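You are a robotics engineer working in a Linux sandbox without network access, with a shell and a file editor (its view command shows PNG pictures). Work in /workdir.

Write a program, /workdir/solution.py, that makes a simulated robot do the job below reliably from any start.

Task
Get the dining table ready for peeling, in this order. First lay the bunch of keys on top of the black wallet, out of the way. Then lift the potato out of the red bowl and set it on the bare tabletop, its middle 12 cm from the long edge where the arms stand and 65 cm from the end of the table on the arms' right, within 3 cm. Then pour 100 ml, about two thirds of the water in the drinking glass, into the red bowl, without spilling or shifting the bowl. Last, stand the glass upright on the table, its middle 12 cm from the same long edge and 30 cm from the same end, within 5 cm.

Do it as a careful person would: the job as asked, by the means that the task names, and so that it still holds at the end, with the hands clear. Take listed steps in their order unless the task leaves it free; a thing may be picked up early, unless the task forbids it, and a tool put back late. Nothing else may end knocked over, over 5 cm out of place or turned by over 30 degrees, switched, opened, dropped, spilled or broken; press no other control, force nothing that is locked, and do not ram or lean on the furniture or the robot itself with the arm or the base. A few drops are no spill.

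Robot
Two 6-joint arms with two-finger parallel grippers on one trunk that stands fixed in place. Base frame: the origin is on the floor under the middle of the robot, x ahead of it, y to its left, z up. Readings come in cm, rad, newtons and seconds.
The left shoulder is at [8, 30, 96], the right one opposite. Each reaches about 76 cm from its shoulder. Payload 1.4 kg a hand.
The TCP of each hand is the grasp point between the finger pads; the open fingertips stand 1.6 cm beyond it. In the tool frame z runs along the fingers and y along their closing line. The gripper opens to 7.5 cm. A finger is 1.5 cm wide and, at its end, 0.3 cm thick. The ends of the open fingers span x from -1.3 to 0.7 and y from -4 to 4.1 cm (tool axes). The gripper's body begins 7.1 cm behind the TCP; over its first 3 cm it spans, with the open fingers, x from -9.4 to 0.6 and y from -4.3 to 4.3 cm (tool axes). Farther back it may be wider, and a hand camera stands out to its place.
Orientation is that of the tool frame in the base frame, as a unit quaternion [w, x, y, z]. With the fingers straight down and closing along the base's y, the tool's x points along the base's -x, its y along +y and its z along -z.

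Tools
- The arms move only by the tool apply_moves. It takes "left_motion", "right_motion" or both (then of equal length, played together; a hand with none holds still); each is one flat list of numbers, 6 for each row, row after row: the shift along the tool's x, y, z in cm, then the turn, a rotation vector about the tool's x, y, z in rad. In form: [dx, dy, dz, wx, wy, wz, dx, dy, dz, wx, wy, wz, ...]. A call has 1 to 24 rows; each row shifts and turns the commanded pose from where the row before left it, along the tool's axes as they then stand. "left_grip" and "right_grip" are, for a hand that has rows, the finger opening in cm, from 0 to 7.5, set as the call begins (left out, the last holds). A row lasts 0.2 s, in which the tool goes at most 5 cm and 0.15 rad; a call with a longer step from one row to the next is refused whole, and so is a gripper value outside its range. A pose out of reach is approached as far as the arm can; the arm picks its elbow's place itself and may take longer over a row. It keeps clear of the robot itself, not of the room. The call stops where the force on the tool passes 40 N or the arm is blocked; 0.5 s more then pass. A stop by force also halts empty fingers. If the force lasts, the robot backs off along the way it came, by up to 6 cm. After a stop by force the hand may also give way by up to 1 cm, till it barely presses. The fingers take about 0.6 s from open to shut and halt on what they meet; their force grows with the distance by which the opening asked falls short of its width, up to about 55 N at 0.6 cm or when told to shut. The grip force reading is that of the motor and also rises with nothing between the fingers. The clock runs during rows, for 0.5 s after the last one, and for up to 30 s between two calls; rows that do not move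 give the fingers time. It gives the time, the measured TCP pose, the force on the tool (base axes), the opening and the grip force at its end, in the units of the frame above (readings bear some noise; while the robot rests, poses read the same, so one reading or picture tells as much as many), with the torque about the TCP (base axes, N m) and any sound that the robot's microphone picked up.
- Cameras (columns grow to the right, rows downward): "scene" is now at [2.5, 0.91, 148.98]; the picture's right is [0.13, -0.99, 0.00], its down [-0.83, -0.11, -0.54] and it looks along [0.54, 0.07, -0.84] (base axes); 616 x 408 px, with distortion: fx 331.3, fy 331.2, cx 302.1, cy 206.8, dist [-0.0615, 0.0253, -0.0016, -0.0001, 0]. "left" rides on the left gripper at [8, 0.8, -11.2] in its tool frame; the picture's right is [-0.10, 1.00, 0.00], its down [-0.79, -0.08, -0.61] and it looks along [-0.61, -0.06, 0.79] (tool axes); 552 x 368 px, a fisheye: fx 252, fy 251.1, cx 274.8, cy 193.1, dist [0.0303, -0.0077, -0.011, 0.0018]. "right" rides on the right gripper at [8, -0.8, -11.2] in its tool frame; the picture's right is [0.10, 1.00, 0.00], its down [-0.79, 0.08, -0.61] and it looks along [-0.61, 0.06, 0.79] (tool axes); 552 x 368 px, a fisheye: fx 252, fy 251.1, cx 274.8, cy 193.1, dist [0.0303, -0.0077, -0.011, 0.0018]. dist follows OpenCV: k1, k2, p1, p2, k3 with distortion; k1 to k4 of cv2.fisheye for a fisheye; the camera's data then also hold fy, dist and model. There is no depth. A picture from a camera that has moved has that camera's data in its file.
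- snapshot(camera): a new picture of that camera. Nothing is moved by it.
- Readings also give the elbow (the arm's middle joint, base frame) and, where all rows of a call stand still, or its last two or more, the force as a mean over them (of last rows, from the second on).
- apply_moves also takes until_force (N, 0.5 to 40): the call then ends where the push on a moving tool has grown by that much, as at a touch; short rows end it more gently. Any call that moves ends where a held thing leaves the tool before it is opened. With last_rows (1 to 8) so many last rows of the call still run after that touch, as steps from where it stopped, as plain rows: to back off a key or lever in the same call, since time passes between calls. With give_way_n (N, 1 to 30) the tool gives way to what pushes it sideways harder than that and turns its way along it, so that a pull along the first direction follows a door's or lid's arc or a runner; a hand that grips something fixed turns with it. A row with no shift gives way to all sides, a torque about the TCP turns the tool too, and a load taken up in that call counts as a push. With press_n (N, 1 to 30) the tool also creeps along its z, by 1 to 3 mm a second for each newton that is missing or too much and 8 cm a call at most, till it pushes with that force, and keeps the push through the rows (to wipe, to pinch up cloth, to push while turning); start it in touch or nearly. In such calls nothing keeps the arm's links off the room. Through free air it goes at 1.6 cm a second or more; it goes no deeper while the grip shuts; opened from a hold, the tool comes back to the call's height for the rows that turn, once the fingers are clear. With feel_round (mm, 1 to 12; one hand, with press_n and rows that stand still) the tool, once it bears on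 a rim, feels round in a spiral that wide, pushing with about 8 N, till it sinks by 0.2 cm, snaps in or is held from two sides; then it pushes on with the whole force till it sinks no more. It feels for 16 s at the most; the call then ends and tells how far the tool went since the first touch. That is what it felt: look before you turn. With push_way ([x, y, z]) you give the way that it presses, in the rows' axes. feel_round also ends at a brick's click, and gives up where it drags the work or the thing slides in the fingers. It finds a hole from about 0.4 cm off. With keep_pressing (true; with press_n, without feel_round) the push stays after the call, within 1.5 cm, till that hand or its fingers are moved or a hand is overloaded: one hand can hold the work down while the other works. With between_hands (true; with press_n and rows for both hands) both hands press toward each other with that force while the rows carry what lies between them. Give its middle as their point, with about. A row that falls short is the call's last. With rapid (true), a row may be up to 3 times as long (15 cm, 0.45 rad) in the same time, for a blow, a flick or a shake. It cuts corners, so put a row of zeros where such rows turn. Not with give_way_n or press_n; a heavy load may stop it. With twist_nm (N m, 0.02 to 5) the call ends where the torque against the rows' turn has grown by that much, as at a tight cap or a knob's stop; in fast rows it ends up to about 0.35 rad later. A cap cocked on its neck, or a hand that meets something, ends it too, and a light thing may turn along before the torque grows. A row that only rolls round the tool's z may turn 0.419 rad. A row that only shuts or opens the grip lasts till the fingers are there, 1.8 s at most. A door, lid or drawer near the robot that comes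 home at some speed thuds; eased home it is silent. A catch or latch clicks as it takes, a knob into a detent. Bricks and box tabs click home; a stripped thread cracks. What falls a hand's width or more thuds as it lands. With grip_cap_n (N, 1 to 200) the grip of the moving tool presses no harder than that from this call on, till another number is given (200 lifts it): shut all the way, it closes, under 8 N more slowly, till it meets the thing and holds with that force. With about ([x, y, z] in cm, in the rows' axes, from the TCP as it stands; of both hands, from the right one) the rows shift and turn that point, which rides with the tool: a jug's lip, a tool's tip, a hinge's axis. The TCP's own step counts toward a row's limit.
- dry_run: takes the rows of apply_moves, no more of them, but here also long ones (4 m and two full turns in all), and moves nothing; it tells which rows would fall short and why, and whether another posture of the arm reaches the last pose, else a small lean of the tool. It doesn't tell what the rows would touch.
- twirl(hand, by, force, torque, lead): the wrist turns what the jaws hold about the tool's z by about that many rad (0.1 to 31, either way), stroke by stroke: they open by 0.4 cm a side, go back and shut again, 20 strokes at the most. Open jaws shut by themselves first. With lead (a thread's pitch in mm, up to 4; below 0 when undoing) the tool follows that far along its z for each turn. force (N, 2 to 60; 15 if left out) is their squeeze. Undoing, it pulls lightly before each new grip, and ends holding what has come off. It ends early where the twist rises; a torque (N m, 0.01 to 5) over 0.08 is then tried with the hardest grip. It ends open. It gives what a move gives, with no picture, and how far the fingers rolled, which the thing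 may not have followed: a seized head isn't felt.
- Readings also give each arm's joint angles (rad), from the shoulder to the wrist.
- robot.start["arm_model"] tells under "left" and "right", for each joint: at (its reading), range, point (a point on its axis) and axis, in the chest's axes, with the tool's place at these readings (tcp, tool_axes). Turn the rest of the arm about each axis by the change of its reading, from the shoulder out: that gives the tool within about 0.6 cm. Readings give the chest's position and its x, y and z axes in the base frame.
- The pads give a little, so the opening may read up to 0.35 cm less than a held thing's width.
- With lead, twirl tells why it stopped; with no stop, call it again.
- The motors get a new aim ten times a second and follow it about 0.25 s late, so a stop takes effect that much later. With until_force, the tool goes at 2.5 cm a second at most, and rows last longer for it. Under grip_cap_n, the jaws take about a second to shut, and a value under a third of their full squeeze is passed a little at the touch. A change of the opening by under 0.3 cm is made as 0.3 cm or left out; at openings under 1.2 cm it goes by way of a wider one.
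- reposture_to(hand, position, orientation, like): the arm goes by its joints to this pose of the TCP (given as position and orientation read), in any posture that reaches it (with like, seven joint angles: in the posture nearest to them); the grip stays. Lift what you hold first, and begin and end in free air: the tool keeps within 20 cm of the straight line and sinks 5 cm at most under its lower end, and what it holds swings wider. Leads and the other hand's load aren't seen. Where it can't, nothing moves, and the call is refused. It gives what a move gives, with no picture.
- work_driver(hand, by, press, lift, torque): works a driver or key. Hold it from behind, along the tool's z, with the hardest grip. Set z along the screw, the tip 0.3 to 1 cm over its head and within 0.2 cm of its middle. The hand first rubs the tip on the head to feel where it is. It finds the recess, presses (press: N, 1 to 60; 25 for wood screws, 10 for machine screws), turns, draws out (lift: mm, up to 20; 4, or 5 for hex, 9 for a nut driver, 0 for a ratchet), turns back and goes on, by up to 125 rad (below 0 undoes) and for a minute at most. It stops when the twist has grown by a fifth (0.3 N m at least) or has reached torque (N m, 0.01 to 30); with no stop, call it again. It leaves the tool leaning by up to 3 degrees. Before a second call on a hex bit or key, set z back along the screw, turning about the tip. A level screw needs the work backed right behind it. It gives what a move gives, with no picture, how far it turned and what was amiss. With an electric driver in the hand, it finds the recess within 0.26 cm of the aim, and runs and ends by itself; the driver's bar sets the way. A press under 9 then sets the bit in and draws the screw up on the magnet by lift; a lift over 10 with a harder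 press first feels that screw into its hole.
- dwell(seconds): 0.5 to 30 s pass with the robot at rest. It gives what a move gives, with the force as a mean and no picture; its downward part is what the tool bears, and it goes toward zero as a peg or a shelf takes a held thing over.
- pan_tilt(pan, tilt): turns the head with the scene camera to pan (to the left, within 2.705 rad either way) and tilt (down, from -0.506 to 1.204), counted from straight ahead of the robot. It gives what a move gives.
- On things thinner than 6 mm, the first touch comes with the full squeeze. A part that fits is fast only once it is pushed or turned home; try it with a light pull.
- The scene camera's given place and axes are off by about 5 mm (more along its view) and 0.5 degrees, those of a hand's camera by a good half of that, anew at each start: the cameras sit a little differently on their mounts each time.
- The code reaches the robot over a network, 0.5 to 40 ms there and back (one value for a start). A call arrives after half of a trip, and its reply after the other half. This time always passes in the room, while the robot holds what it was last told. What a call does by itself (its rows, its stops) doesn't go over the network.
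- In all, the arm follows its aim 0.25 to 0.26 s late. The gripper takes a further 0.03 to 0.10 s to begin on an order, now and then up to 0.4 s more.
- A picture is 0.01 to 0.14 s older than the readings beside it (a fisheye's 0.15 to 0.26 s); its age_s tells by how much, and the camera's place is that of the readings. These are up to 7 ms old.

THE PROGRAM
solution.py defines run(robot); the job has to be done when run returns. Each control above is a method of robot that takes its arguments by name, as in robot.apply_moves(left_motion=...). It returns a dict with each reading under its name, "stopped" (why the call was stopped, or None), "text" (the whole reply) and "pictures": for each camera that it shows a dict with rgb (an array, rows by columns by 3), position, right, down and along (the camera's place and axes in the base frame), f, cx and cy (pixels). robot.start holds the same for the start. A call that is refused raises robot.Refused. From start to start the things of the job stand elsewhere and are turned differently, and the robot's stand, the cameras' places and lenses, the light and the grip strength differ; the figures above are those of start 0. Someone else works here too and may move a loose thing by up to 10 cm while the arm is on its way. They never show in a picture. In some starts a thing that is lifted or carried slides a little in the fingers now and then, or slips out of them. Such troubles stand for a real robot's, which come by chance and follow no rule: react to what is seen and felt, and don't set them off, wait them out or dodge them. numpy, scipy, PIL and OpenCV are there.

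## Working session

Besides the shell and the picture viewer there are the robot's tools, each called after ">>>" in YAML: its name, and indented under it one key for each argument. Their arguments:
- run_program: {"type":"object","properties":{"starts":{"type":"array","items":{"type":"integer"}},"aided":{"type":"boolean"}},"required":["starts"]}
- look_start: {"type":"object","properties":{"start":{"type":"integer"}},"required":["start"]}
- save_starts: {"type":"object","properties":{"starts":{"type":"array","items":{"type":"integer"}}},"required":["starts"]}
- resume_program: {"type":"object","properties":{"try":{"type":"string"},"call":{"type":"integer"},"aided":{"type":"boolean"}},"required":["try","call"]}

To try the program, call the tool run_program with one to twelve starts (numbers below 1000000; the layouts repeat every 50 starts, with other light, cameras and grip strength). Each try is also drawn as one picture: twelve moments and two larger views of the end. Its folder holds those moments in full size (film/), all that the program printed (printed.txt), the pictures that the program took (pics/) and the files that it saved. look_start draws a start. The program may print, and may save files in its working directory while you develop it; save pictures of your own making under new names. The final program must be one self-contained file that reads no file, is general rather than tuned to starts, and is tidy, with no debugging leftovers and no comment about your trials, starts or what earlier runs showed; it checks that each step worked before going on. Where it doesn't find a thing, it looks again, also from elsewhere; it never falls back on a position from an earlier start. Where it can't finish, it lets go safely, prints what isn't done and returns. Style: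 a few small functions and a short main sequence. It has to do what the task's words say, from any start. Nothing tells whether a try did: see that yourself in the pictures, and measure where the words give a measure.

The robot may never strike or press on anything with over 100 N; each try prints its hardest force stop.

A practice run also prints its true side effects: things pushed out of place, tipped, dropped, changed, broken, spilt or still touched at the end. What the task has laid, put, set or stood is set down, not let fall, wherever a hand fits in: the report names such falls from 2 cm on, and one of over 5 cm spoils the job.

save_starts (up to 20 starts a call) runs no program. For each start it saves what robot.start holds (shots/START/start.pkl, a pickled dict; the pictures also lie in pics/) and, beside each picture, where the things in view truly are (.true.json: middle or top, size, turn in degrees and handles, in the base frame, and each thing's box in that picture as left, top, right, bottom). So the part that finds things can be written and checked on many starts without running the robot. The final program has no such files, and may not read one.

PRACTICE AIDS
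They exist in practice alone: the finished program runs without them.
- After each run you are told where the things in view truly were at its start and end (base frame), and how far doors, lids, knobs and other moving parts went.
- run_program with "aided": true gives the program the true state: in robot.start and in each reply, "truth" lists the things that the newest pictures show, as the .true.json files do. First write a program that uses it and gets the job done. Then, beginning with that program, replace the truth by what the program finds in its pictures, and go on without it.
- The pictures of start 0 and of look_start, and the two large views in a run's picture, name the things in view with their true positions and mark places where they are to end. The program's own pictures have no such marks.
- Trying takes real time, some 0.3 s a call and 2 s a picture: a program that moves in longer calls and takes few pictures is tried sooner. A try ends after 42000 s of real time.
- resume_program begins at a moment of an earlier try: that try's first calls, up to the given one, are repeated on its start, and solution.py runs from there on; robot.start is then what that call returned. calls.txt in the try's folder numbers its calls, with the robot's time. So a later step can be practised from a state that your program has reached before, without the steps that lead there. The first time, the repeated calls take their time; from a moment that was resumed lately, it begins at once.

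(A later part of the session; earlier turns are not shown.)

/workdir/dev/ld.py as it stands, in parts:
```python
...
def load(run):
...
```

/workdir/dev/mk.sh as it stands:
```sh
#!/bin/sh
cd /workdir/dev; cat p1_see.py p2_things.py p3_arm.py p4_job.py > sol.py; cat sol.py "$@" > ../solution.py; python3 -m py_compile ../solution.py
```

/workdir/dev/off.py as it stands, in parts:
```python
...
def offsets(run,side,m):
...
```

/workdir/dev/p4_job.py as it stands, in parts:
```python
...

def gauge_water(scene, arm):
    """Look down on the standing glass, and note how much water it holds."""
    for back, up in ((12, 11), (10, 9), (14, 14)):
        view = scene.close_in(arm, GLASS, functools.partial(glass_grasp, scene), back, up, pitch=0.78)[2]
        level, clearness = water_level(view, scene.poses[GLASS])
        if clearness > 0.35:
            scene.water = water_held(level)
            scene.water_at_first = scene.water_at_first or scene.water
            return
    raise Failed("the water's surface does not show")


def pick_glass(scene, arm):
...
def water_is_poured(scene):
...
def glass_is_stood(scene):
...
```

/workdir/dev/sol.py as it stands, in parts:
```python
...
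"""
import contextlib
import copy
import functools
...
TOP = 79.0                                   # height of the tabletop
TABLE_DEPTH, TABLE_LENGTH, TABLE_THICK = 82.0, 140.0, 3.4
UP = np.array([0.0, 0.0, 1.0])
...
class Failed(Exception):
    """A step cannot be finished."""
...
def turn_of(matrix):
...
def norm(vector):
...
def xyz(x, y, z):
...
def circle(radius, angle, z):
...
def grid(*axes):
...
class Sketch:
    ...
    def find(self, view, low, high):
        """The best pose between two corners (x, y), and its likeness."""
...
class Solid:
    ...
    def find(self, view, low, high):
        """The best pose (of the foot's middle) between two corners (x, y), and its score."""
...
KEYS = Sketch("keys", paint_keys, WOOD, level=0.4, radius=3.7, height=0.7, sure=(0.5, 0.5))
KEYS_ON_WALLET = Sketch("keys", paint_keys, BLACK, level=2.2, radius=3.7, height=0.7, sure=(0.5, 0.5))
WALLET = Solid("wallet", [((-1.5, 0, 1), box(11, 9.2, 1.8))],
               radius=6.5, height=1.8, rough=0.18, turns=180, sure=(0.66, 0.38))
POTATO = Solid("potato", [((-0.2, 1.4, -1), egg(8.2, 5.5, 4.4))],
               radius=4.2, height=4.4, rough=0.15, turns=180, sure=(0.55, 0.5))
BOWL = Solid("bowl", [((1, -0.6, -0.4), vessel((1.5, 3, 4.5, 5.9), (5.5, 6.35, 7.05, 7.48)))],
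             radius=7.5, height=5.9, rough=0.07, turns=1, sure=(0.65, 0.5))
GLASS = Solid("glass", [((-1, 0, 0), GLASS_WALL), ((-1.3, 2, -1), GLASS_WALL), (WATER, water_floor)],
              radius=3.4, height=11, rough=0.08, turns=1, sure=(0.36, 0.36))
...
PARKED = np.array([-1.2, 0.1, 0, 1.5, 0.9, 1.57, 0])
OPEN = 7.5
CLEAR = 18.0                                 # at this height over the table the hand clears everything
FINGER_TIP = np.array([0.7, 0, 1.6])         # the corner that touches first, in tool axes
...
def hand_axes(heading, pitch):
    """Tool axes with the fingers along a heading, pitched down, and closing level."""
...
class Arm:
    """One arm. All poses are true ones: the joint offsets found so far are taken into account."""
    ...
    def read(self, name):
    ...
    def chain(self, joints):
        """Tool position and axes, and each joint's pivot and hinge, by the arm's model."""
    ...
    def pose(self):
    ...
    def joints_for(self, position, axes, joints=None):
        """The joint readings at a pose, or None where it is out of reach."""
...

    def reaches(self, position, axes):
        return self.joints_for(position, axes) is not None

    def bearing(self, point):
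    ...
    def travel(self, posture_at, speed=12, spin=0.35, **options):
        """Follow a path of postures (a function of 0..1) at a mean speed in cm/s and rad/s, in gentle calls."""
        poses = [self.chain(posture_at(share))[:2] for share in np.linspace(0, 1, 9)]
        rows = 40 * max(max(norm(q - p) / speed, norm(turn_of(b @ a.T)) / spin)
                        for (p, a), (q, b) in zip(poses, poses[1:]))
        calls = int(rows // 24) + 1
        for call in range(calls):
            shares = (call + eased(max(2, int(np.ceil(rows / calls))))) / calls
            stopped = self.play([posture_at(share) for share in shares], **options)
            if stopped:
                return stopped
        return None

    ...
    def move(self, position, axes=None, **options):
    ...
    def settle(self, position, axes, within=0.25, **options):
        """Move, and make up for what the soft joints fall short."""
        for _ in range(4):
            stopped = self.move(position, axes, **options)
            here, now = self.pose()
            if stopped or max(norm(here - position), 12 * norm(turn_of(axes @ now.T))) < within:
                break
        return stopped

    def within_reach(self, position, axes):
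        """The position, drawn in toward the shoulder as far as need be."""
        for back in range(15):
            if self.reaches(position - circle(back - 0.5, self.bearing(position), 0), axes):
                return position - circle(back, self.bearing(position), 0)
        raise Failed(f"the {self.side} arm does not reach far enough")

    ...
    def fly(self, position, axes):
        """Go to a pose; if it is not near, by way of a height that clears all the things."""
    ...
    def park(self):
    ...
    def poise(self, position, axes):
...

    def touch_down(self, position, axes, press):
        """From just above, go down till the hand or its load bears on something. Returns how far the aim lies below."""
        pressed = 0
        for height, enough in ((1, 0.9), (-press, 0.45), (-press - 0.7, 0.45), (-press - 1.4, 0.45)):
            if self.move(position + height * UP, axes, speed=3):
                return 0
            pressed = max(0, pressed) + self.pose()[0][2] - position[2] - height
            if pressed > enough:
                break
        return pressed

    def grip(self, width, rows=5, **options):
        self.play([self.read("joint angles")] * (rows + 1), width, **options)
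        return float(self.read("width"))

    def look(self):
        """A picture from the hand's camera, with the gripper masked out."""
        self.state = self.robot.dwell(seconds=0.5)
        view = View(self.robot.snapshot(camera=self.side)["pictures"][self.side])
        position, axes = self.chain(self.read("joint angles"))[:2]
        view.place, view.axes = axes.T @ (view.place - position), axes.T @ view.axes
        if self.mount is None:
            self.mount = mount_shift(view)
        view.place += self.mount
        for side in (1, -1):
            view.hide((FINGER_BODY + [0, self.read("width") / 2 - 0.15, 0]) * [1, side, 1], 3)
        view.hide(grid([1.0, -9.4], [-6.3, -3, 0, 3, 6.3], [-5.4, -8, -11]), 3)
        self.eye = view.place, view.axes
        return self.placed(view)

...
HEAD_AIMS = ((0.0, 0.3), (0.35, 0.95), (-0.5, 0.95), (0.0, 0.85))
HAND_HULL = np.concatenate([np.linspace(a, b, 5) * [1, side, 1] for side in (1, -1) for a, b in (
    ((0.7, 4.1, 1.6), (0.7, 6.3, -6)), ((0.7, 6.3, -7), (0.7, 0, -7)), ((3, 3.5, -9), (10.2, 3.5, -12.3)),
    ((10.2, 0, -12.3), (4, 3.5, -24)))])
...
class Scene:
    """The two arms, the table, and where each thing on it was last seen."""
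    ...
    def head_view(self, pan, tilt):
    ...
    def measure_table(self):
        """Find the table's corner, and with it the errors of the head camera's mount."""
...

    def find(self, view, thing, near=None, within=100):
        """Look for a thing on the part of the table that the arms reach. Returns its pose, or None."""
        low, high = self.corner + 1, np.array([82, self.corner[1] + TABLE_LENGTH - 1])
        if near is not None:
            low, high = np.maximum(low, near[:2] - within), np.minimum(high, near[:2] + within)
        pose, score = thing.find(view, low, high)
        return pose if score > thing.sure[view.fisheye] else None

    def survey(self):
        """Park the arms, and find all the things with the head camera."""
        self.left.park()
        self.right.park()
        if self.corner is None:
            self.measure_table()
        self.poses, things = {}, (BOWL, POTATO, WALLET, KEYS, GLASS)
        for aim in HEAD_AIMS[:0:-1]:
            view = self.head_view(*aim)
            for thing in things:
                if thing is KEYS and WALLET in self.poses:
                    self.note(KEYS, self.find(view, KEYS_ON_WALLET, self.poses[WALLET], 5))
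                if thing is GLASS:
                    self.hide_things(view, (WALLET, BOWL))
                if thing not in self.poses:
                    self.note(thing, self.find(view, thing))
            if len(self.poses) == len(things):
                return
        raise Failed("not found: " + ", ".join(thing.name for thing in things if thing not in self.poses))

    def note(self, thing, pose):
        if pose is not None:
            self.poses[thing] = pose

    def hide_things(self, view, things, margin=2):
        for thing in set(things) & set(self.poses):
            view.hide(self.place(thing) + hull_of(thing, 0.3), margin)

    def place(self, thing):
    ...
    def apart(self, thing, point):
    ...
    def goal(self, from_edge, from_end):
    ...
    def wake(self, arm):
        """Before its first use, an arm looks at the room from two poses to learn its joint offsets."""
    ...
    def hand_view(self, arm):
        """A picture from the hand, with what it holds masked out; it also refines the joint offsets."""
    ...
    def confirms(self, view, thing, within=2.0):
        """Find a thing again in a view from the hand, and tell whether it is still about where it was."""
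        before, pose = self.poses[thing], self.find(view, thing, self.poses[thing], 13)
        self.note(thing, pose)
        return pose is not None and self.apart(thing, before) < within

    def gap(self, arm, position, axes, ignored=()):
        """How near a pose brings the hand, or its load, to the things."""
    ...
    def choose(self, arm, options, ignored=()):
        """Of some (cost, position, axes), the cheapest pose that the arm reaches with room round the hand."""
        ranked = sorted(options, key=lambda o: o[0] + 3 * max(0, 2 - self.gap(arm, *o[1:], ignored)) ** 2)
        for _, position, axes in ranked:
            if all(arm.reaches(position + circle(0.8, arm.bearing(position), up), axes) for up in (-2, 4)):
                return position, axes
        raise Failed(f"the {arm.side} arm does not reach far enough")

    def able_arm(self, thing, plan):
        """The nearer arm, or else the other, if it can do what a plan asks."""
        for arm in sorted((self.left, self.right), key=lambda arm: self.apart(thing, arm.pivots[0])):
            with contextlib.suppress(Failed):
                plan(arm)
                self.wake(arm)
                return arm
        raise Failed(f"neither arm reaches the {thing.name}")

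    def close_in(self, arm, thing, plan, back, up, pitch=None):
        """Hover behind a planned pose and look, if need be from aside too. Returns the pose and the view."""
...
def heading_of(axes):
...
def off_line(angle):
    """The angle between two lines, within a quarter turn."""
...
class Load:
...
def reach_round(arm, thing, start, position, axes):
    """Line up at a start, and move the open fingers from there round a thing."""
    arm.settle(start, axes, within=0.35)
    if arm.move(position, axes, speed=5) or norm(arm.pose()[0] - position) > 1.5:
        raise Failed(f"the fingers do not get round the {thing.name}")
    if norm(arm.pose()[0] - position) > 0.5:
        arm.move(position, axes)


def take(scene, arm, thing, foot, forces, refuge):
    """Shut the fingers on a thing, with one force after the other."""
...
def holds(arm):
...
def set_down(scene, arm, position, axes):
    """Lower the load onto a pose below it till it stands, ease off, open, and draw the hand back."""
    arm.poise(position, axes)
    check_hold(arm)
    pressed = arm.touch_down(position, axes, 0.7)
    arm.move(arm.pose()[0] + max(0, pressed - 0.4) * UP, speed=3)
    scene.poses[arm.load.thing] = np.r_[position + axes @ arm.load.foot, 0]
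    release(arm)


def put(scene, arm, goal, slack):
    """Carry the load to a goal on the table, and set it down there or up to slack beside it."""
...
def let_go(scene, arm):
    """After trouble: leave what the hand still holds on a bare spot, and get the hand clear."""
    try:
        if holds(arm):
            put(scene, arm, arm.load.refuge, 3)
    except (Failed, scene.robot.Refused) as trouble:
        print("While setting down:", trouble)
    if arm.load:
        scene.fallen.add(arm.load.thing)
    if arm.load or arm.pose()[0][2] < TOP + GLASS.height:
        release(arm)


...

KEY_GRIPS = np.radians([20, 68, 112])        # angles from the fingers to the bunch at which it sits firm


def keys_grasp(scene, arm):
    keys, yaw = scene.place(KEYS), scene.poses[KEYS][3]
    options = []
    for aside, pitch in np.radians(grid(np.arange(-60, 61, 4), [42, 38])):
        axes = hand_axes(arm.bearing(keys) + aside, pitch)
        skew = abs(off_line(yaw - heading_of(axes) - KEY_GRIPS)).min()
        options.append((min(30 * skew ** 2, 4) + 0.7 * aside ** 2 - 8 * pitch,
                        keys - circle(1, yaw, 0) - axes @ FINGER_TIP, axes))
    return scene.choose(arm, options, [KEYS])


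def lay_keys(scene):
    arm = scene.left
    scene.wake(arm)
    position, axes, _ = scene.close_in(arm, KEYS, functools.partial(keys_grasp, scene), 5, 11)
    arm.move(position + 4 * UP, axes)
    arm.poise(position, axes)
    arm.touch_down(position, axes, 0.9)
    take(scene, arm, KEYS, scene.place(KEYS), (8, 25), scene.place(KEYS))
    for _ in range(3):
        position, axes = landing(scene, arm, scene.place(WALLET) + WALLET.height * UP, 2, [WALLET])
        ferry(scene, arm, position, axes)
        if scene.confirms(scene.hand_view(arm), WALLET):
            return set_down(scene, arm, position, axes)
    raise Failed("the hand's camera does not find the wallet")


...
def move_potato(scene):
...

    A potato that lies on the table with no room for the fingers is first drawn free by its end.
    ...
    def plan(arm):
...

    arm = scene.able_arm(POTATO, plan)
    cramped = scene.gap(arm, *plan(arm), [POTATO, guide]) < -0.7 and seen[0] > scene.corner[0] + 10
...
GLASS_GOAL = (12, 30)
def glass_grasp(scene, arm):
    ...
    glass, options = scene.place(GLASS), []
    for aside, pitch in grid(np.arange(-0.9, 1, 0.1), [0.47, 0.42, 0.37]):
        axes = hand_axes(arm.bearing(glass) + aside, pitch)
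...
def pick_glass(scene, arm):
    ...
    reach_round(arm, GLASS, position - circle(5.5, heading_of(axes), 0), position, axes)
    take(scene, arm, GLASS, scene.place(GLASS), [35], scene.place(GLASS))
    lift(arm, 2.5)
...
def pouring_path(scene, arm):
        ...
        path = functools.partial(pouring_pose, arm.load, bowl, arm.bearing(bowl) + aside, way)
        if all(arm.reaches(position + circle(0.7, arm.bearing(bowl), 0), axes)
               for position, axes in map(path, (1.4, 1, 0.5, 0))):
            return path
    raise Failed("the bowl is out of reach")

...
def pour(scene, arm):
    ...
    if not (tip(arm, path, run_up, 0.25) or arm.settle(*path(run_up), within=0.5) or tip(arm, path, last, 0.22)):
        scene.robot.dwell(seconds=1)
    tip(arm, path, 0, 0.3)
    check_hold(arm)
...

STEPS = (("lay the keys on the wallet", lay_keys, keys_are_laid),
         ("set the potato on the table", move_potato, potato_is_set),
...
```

View /tmp/m.png

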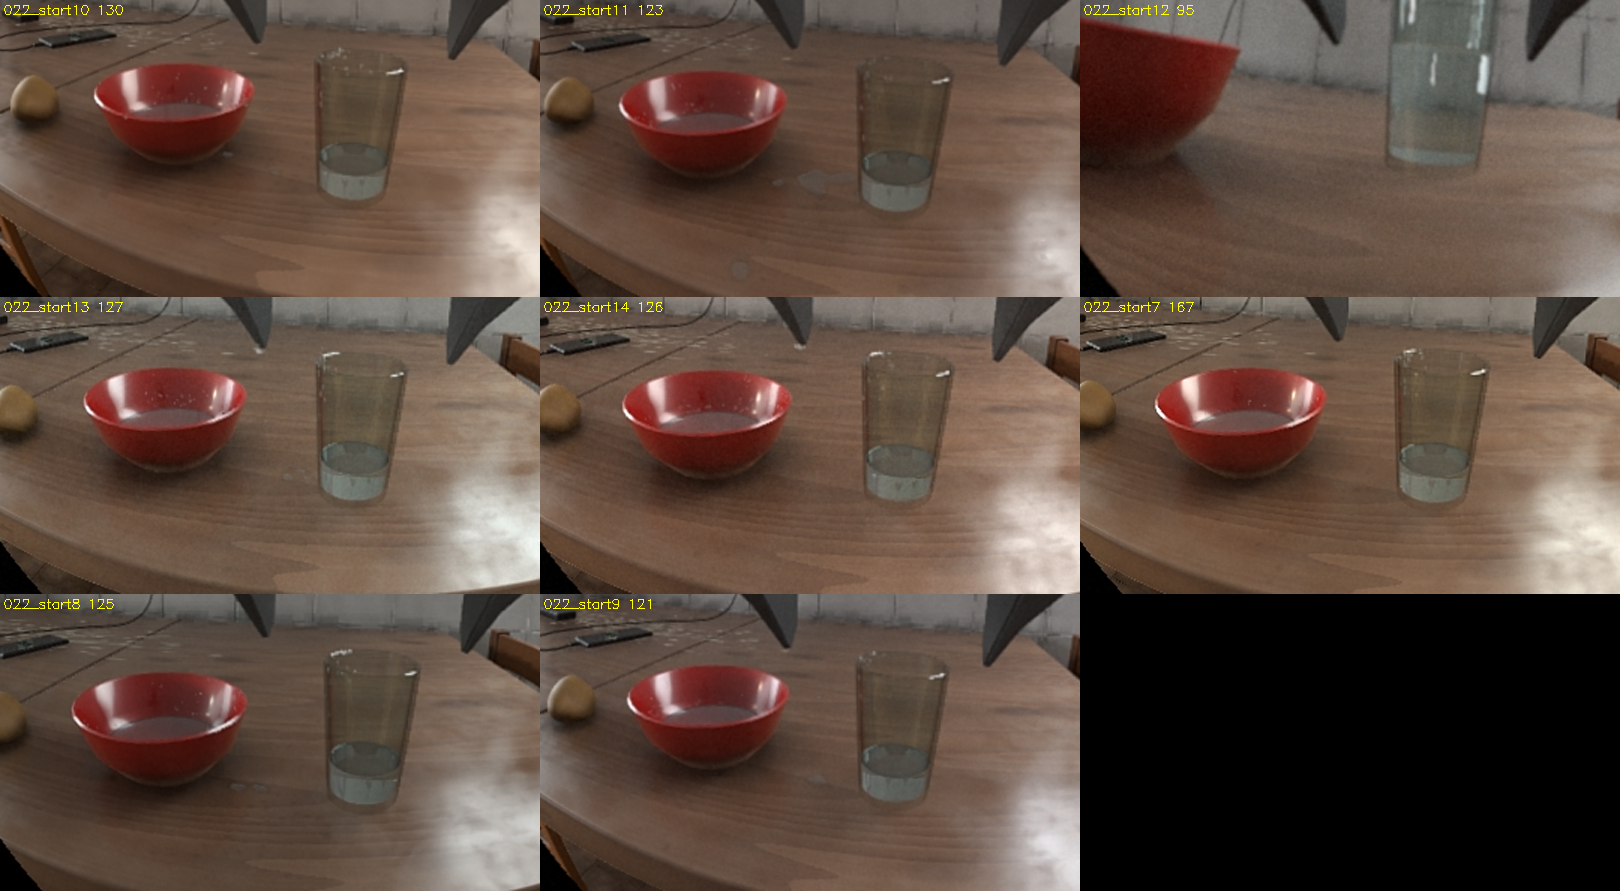

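```bash
cd /workdir/dev; cp p3_arm.py /tmp/p3_old.py; cp p4_job.py /tmp/p4_old.py; python3 - <<'E'
import re
def sub(path,a,b):
    s=open(path).read(); assert s.count(a)==1,(path,a,s.count(a)); open(path,'w').write(s.replace(a,b))
P='p3_arm.py'
sub(P,'''OPEN = 7.5
''','''ELBOW, BENT = 3, 1.0                         # with less bend than this in its elbow the arm swings easily
OPEN = 7.5
''')
sub(P,'''    def reaches(self, position, axes):
        return self.joints_for(position, axes) is not None
''','''    def bend(self, position, axes):
        """The elbow's angle at a pose; zero where it is out of reach."""
        joints = self.joints_for(position, axes)
        return 0 if joints is None else joints[ELBOW]
''')
sub(P,'''        poses = [self.chain(posture_at(share))[:2] for share in np.linspace(0, 1, 9)]
        rows = 40 * max(max(norm(q - p) / speed, norm(turn_of(b @ a.T)) / spin)
                        for (p, a), (q, b) in zip(poses, poses[1:]))
''','''        postures = np.array([posture_at(share) for share in np.linspace(0, 1, 9)])
        poses, bends = [self.chain(joints)[:2] for joints in postures], postures[:, ELBOW]
        rows = 40 * max(*(max(norm(q - p) / speed, norm(turn_of(b @ a.T)) / spin)
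                          for (p, a), (q, b) in zip(poses, poses[1:])),
                        *abs(np.diff(bends)) / (0.3 * np.minimum(bends[1:], bends[:-1]) ** 2 + 0.05))
''')
sub(P,'''        for _ in range(4):
            stopped = self.move(position, axes, **options)''','''        for _ in range(5):
            stopped = self.move(position, axes, **options)''')
sub(P,'''        """The position, drawn in toward the shoulder as far as need be."""
        for back in range(15):
            if self.reaches(position - circle(back - 0.5, self.bearing(position), 0), axes):
                return position - circle(back, self.bearing(position), 0)
''','''        """The position, drawn in toward the shoulder till the elbow is well bent."""
        for back in circle(np.arange(0, 15, 0.5), self.bearing(position), 0):
            if self.bend(position - back, axes) > BENT:
                return position - back
''')
sub(P,'''    def touch_down(self, position, axes, press):
        """From just above, go down till the hand or its load bears on something. Returns how far the aim lies below."""
        pressed = 0
        for height, enough in ((1, 0.9), (-press, 0.45), (-press - 0.7, 0.45), (-press - 1.4, 0.45)):
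            if self.move(position + height * UP, axes, speed=3):
                return 0
            pressed = max(0, pressed) + self.pose()[0][2] - position[2] - height
            if pressed > enough:
                break
        return pressed
''','''    def touch_down(self, position, axes, below, firm=0.45):
        """From just above, go down till the hand trails its aim by firm cm. Returns how much more it trails."""
        trail = 0
        for height in (1, -below, -below - 0.7, -below - 1.4):
            if self.move(position + height * UP, axes, speed=3):
                return 0
            trail = max(0, trail) + self.pose()[0][2] - position[2] - height
            if trail > firm + 0.45 * (height > 0):
                break
        return max(0, trail - firm)
''')
P='p2_things.py'
sub(P,'turns=1, sure=(0.65, 0.5))','turns=1, sure=(0.65, 0.62))')
P='p4_job.py'
sub(P,'''        ranked = sorted(options, key=lambda o: o[0] + 3 * max(0, 2 - self.gap(arm, *o[1:], ignored)) ** 2)
        for _, position, axes in ranked:
            if all(arm.reaches(position + circle(0.8, arm.bearing(position), up), axes) for up in (-2, 4)):
                return position, axes
        raise Failed(f"the {arm.side} arm does not reach far enough")
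''','''        costs = [cost + 3 * max(0, 2 - self.gap(arm, *pose, ignored)) ** 2 for cost, *pose in options]
        best, lowest = None, np.inf
        for index in np.argsort(costs):
            if costs[index] > lowest:
                break
            position, axes = options[index][1:]
            bend = min(arm.bend(position + circle(0.5, arm.bearing(position), up), axes) for up in (-2, 2.5))
            cost = costs[index] + 10 * max(0, BENT - bend) ** 2
            if bend > 0.4 and cost < lowest:
                best, lowest = (position, axes), cost
        if best is None:
            raise Failed(f"the {arm.side} arm does not reach far enough")
        return best
''')
sub(P,'''        if all(arm.reaches(position + circle(0.7, arm.bearing(bowl), 0), axes)
               for position, axes in map(path, (1.4, 1, 0.5, 0))):
            return path
''','''        if min(arm.bend(*path(tilt)) for tilt in (1.4, 1, 0.5, 0)) > 0.85:
            return path
''')
sub(P,'''    pressed = arm.touch_down(position, axes, 0.7)
    arm.move(arm.pose()[0] + max(0, pressed - 0.4) * UP, speed=3)
''','''    excess = arm.touch_down(position, axes, 0.7, firm=1.6 if arm.load.thing is GLASS else 0.45)
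    arm.move(arm.pose()[0] + excess * UP, speed=3)
''')
sub(P,'''    if norm(arm.pose()[0] - position) > 0.5:
        arm.move(position, axes)
''','''    if norm(arm.pose()[0] - position) > 0.5:
        arm.move(position, axes)
    arm.rest(1.5)
''')
sub(P,'take(scene, arm, GLASS, scene.place(GLASS), [35], scene.place(GLASS))','take(scene, arm, GLASS, scene.place(GLASS), (8, 35), scene.goal(*GLASS_GOAL))')
sub(P,'''        scene.robot.dwell(seconds=1)
''','''        arm.rest(1)
''')
P='p3_arm.py'
sub(P,'''    def grip(self''','''    def rest(self, seconds):
        self.state = self.robot.dwell(seconds=seconds)

    def grip(self''')
sub(P,'''        self.state = self.robot.dwell(seconds=0.5)
        view''','''        self.rest(0.5)
        view''')
E
grep -n "reaches" p*.py; ./mk.sh; cat > /tmp/b.py <<'E'
import sys; sys.path.insert(0,'/workdir/dev')
from sol import *
import pickle,types
log=pickle.load(open('/workdir/runs/022_start12/log.pkl','rb'))
a=Arm(types.SimpleNamespace(start=log[0][2]),'right')
for off in (0,-7,7):
  a.offsets[4]=np.radians(off); print('offset',off)
  for pitch in (.47,.42,.37,.32,.25):
    A=hand_axes(0,pitch); z=TOP+1.7-(HAND_HULL@A[2]).min()
    print(pitch,'z %.1f'%(z-TOP),[round(float(a.bend(np.array([6+r,-30,z]),A)),2) for r in range(62,75,2)])
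  for pitch in (.733,.663):
    A=hand_axes(0,pitch)
    print(pitch,[round(float(a.bend(np.array([6+r,-30,80.5]),A)),2) for r in range(62,75,2)])
E
python3 /tmp/b.py
```

```text
p4_job.py:119:        """Of some (cost, position, axes), the cheapest pose that the arm reaches with room round the hand."""
p4_job.py:141:        raise Failed(f"neither arm reaches the {thing.name}")
p4_job.py:429:    """The hand's pose for each tilt: to the left and, where the arm reaches, ahead, so the water misses the finger."""
offset 0
0.47 z 5.2 [1.57, 1.44, 1.29, 1.12, 0.92, 0.63, 0.0]
0.42 z 6.0 [1.61, 1.48, 1.35, 1.19, 1.0, 0.75, 0.0]
0.37 z 6.8 [1.65, 1.53, 1.39, 1.24, 1.07, 0.85, 0.48]
0.32 z 7.5 [1.69, 1.57, 1.44, 1.29, 1.13, 0.93, 0.63]
0.25 z 8.5 [1.74, 1.62, 1.49, 1.35, 1.2, 1.01, 0.77]
0.733 [1.24, 1.07, 0.85, 0.49, 0.0, 0.0, 0.0]
0.663 [1.35, 1.2, 1.01, 0.77, 0.0, 0.0, 0.0]
offset -7
0.47 z 5.2 [1.37, 1.22, 1.03, 0.8, 0.31, 0.0, 0.0]
0.42 z 6.0 [1.42, 1.27, 1.1, 0.9, 0.58, 0.0, 0.0]
0.37 z 6.8 [1.47, 1.33, 1.17, 0.97, 0.71, 0.0, 0.0]
0.32 z 7.5 [1.51, 1.37, 1.22, 1.04, 0.81, 0.34, 0.0]
0.25 z 8.5 [1.56, 1.43, 1.28, 1.11, 0.91, 0.6, 0.0]
0.733 [0.98, 0.72, 0.0, 0.0, 0.0, 0.0, 0.0]
0.663 [1.11, 0.91, 0.6, 0.0, 0.0, 0.0, 0.0]
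offset 7
0.47 z 5.2 [1.74, 1.62, 1.49, 1.35, 1.2, 1.01, 0.77]
0.42 z 6.0 [1.78, 1.66, 1.54, 1.41, 1.26, 1.08, 0.87]
0.37 z 6.8 [1.81, 1.7, 1.58, 1.45, 1.31, 1.15, 0.95]
0.32 z 7.5 [1.85, 1.74, 1.62, 1.5, 1.36, 1.2, 1.02]
0.25 z 8.5 [1.89, 1.78, 1.67, 1.55, 1.41, 1.27, 1.1]
0.733 [1.45, 1.31, 1.15, 0.95, 0.68, 0.0, 0.0]
0.663 [1.55, 1.41, 1.26, 1.09, 0.88, 0.55, 0.0]
```

```bash
cd /workdir/dev; python3 - <<'E'
def sub(path,a,b):
    s=open(path).read(); assert s.count(a)==1,(path,a,s.count(a)); open(path,'w').write(s.replace(a,b))
P='p4_job.py'
s=open(P).read()
a=s.index('    def survey(self):'); b=s.index('    def note(self, thing, pose):')
s=s[:a]+'''    def lookouts(self):
        """Views of the table, each with the spot round which to search it: the head's first, then the hands'."""
        for aim in HEAD_AIMS[:0:-1]:
            yield self.head_view(*aim), None
        for arm, out in ((self.left, 1), (self.right, -1)):
            self.wake(arm)
            for y in (10 * out, 38 * out):
                arm.fly(xyz(self.corner[0] - 2, y, TOP + 20), hand_axes(0, 1.05))
                yield self.hand_view(arm), np.array([self.corner[0] + 15, y])
            arm.park()

    def survey(self, needed):
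        """Park the arms and find the things anew, looking from elsewhere for needed ones. Returns those not found."""
        self.left.park()
        self.right.park()
        if self.corner is None:
            self.measure_table()
        missing = [BOWL, POTATO, WALLET, KEYS, GLASS]
        for view, near in self.lookouts():
            for thing in list(missing):
                if thing is GLASS:
                    self.hide_things(view, {WALLET, BOWL} - set(missing))
                laid = thing is KEYS and WALLET in self.poses
                if (laid and self.find(view, KEYS_ON_WALLET, self.poses[WALLET], 5, KEYS)
                        or self.find(view, thing, near, 20)):
                    missing.remove(thing)
            if not needed.intersection(missing):
                break
        self.left.park()
        self.right.park()
        return needed.intersection(missing)

'''+s[s.index('    def hide_things('):]
open(P,'w').write(s)
sub(P,'''    def find(self, view, thing, near=None, within=100):
        """Look for a thing on the part of the table that the arms reach. Returns its pose, or None."""
        low, high = self.corner + 1, np.array([82, self.corner[1] + TABLE_LENGTH - 1])
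        if near is not None:
            low, high = np.maximum(low, near[:2] - within), np.minimum(high, near[:2] + within)
        pose, score = thing.find(view, low, high)
        return pose if score > thing.sure[view.fisheye] else None
''','''    def find(self, view, thing, near, within, looks=None):
        """Search the part of the table that the arms reach, or round a spot. Notes the pose if the thing is there."""
        low, high = self.corner + 1, np.array([82, self.corner[1] + TABLE_LENGTH - 1])
        if near is not None:
            low, high = np.maximum(low, near[:2] - within), np.minimum(high, near[:2] + within)
        pose, score = (looks or thing).find(view, low, high)
        if score > thing.sure[view.fisheye]:
            self.poses[thing] = pose
        return score > thing.sure[view.fisheye]
''')
sub(P,'''self.find(view, KEYS_ON_WALLET, self.poses[WALLET], 5, KEYS)''','''self.find(view, KEYS, self.poses[WALLET], 5, KEYS_ON_WALLET)''')
sub(P,'''        before, pose = self.poses[thing], self.find(view, thing, self.poses[thing], 13)
        self.note(thing, pose)
        return pose is not None and self.apart(thing, before) < within
''','''        before = self.poses[thing]
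        return self.find(view, thing, before, 13) and self.apart(thing, before) < within
''')
sub(P,'''    def able_arm(self, thing, plan):
        """The nearer arm, or else the other, if it can do what a plan asks."""
        for arm in sorted((self.left, self.right), key=lambda arm: self.apart(thing, arm.pivots[0])):
            with contextlib.suppress(Failed):
                plan(arm)
                self.wake(arm)
                return arm
        raise Failed(f"neither arm reaches the {thing.name}")
''','''    def able_arm(self, point, plan):
        """The arm nearer to a point, or else the other, if it can do what a plan asks."""
        for arm in sorted((self.left, self.right), key=lambda arm: norm(point - arm.pivots[0])):
            self.wake(arm)
            with contextlib.suppress(Failed):
                plan(arm)
                return arm
            arm.park()
        raise Failed("neither arm reaches far enough")
''')
sub(P,'arm = scene.able_arm(POTATO, plan)','arm = scene.able_arm(seen, plan)')
sub(P,'''    for aside, pitch in np.radians(grid(np.arange(-60, 61, 4), [42, 38])):
        axes = hand_axes(arm.bearing(keys) + aside, pitch)
        skew = abs(off_line(yaw - heading_of(axes) - KEY_GRIPS)).min()
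        options.append((min(30 * skew ** 2, 4) + 0.7 * aside ** 2 - 8 * pitch,
                        keys - circle(1, yaw, 0) - axes @ FINGER_TIP, axes))
''','''    for aside, pitch, short in grid(np.radians(np.arange(-60, 61, 4)), np.radians([42, 38]), [0, 1, 2]):
        axes = hand_axes(arm.bearing(keys) + aside, pitch)
        skew = abs(off_line(yaw - heading_of(axes) - KEY_GRIPS)).min()
        options.append((min(30 * skew ** 2, 4) + 0.7 * aside ** 2 - 8 * pitch + 3 * short,
                        keys - circle(1, yaw, 0) - circle(short, heading_of(axes), 0) - axes @ FINGER_TIP, axes))
''')
sub(P,'''    arm = scene.left
    scene.wake(arm)
    position, axes, _ = scene.close_in(arm, KEYS, functools.partial(keys_grasp, scene), 5, 11)
    arm.move(position + 4 * UP, axes)
    arm.poise(position, axes)
    arm.touch_down(position, axes, 0.9)
    take(scene, arm, KEYS, scene.place(KEYS), (8, 25), scene.place(KEYS))
''','''    plan = functools.partial(keys_grasp, scene)
    arm = scene.able_arm(scene.place(WALLET), plan)
    position, axes, _ = scene.close_in(arm, KEYS, plan, 5, 11)
    arm.move(position + circle(-1, heading_of(axes), 4), axes)
    arm.poise(position, axes)
    arm.touch_down(position, axes, 0.9)
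    take(scene, arm, KEYS, scene.place(KEYS), (8, 25), scene.goal(*TABLE_MIDDLE))
''')
sub(P,'''KEY_GRIPS = np.radians([20, 68, 112])        # angles from the fingers to the bunch at which it sits firm
''','''KEY_GRIPS = np.radians([20, 68, 112])        # angles from the fingers to the bunch at which it sits firm
TABLE_MIDDLE = (8, 70)                       # a spot that both arms reach
''')
sub(P,'''    try:
        if holds(arm):
            put(scene, arm, arm.load.refuge, 3)
    except (Failed, scene.robot.Refused) as trouble:
        print("While setting down:", trouble)
''','''    for slack in (3, 6):
        try:
            if holds(arm):
                put(scene, arm, arm.load.refuge, slack)
        except (Failed, scene.robot.Refused) as trouble:
            print("While setting down:", trouble)
''')
sub(P,'[0.47, 0.42, 0.37]','[0.47, 0.42, 0.37, 0.32]')
s=open(P).read()
s=s[:s.index('STEPS = ((')]+'''Step = collections.namedtuple("Step", "name things do is_done")
STEPS = (Step("lay the keys on the wallet", {KEYS, WALLET}, lay_keys, keys_are_laid),
         Step("set the potato on the table", {POTATO, BOWL}, move_potato, potato_is_set),
         Step("pour the water into the bowl", {GLASS, BOWL}, pour_and_stand, water_is_poured),
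         Step("stand the glass in its place", {GLASS}, pour_and_stand, glass_is_stood))


def run(robot):
    scene, to_do = Scene(robot), STEPS
    for attempts_left in range(14, -1, -1):
        try:
            lost = scene.survey(set().union(*(step.things for step in to_do)))
            if lost:
                print("Not found:", ", ".join(thing.name for thing in lost))
                break
            to_do = [step for step in STEPS if not step.is_done(scene)]
            if not (to_do and attempts_left):
                break
            to_do[0].do(scene)
        except (Failed, robot.Refused) as trouble:
            print("Trouble:", trouble)
            let_go(scene, scene.left)
            let_go(scene, scene.right)
    print("Not done: " + "; ".join(step.name for step in to_do) if to_do else "The table is ready.")
'''
open(P,'w').write(s)
sub('p1_see.py','import contextlib\n','import collections\nimport contextlib\n')
E
./mk.sh dbg.py; python3 -m pyflakes sol.py 2>/dev/null | head
```

```text
(no output)
```

```bash
cd /workdir/dev; python3 - <<'E'
def sub(path,a,b):
    s=open(path).read(); assert s.count(a)==1,(path,a,s.count(a)); open(path,'w').write(s.replace(a,b))
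sub('p4_job.py','''    gauge_water(scene, arm)
    pick_glass(scene, arm)
''','''    gauge_water(scene, arm)
    if water_is_poured(scene) and glass_is_stood(scene):
        return
    pick_glass(scene, arm)
''')
E
./mk.sh dbg.py
```

```text
(no output)
```

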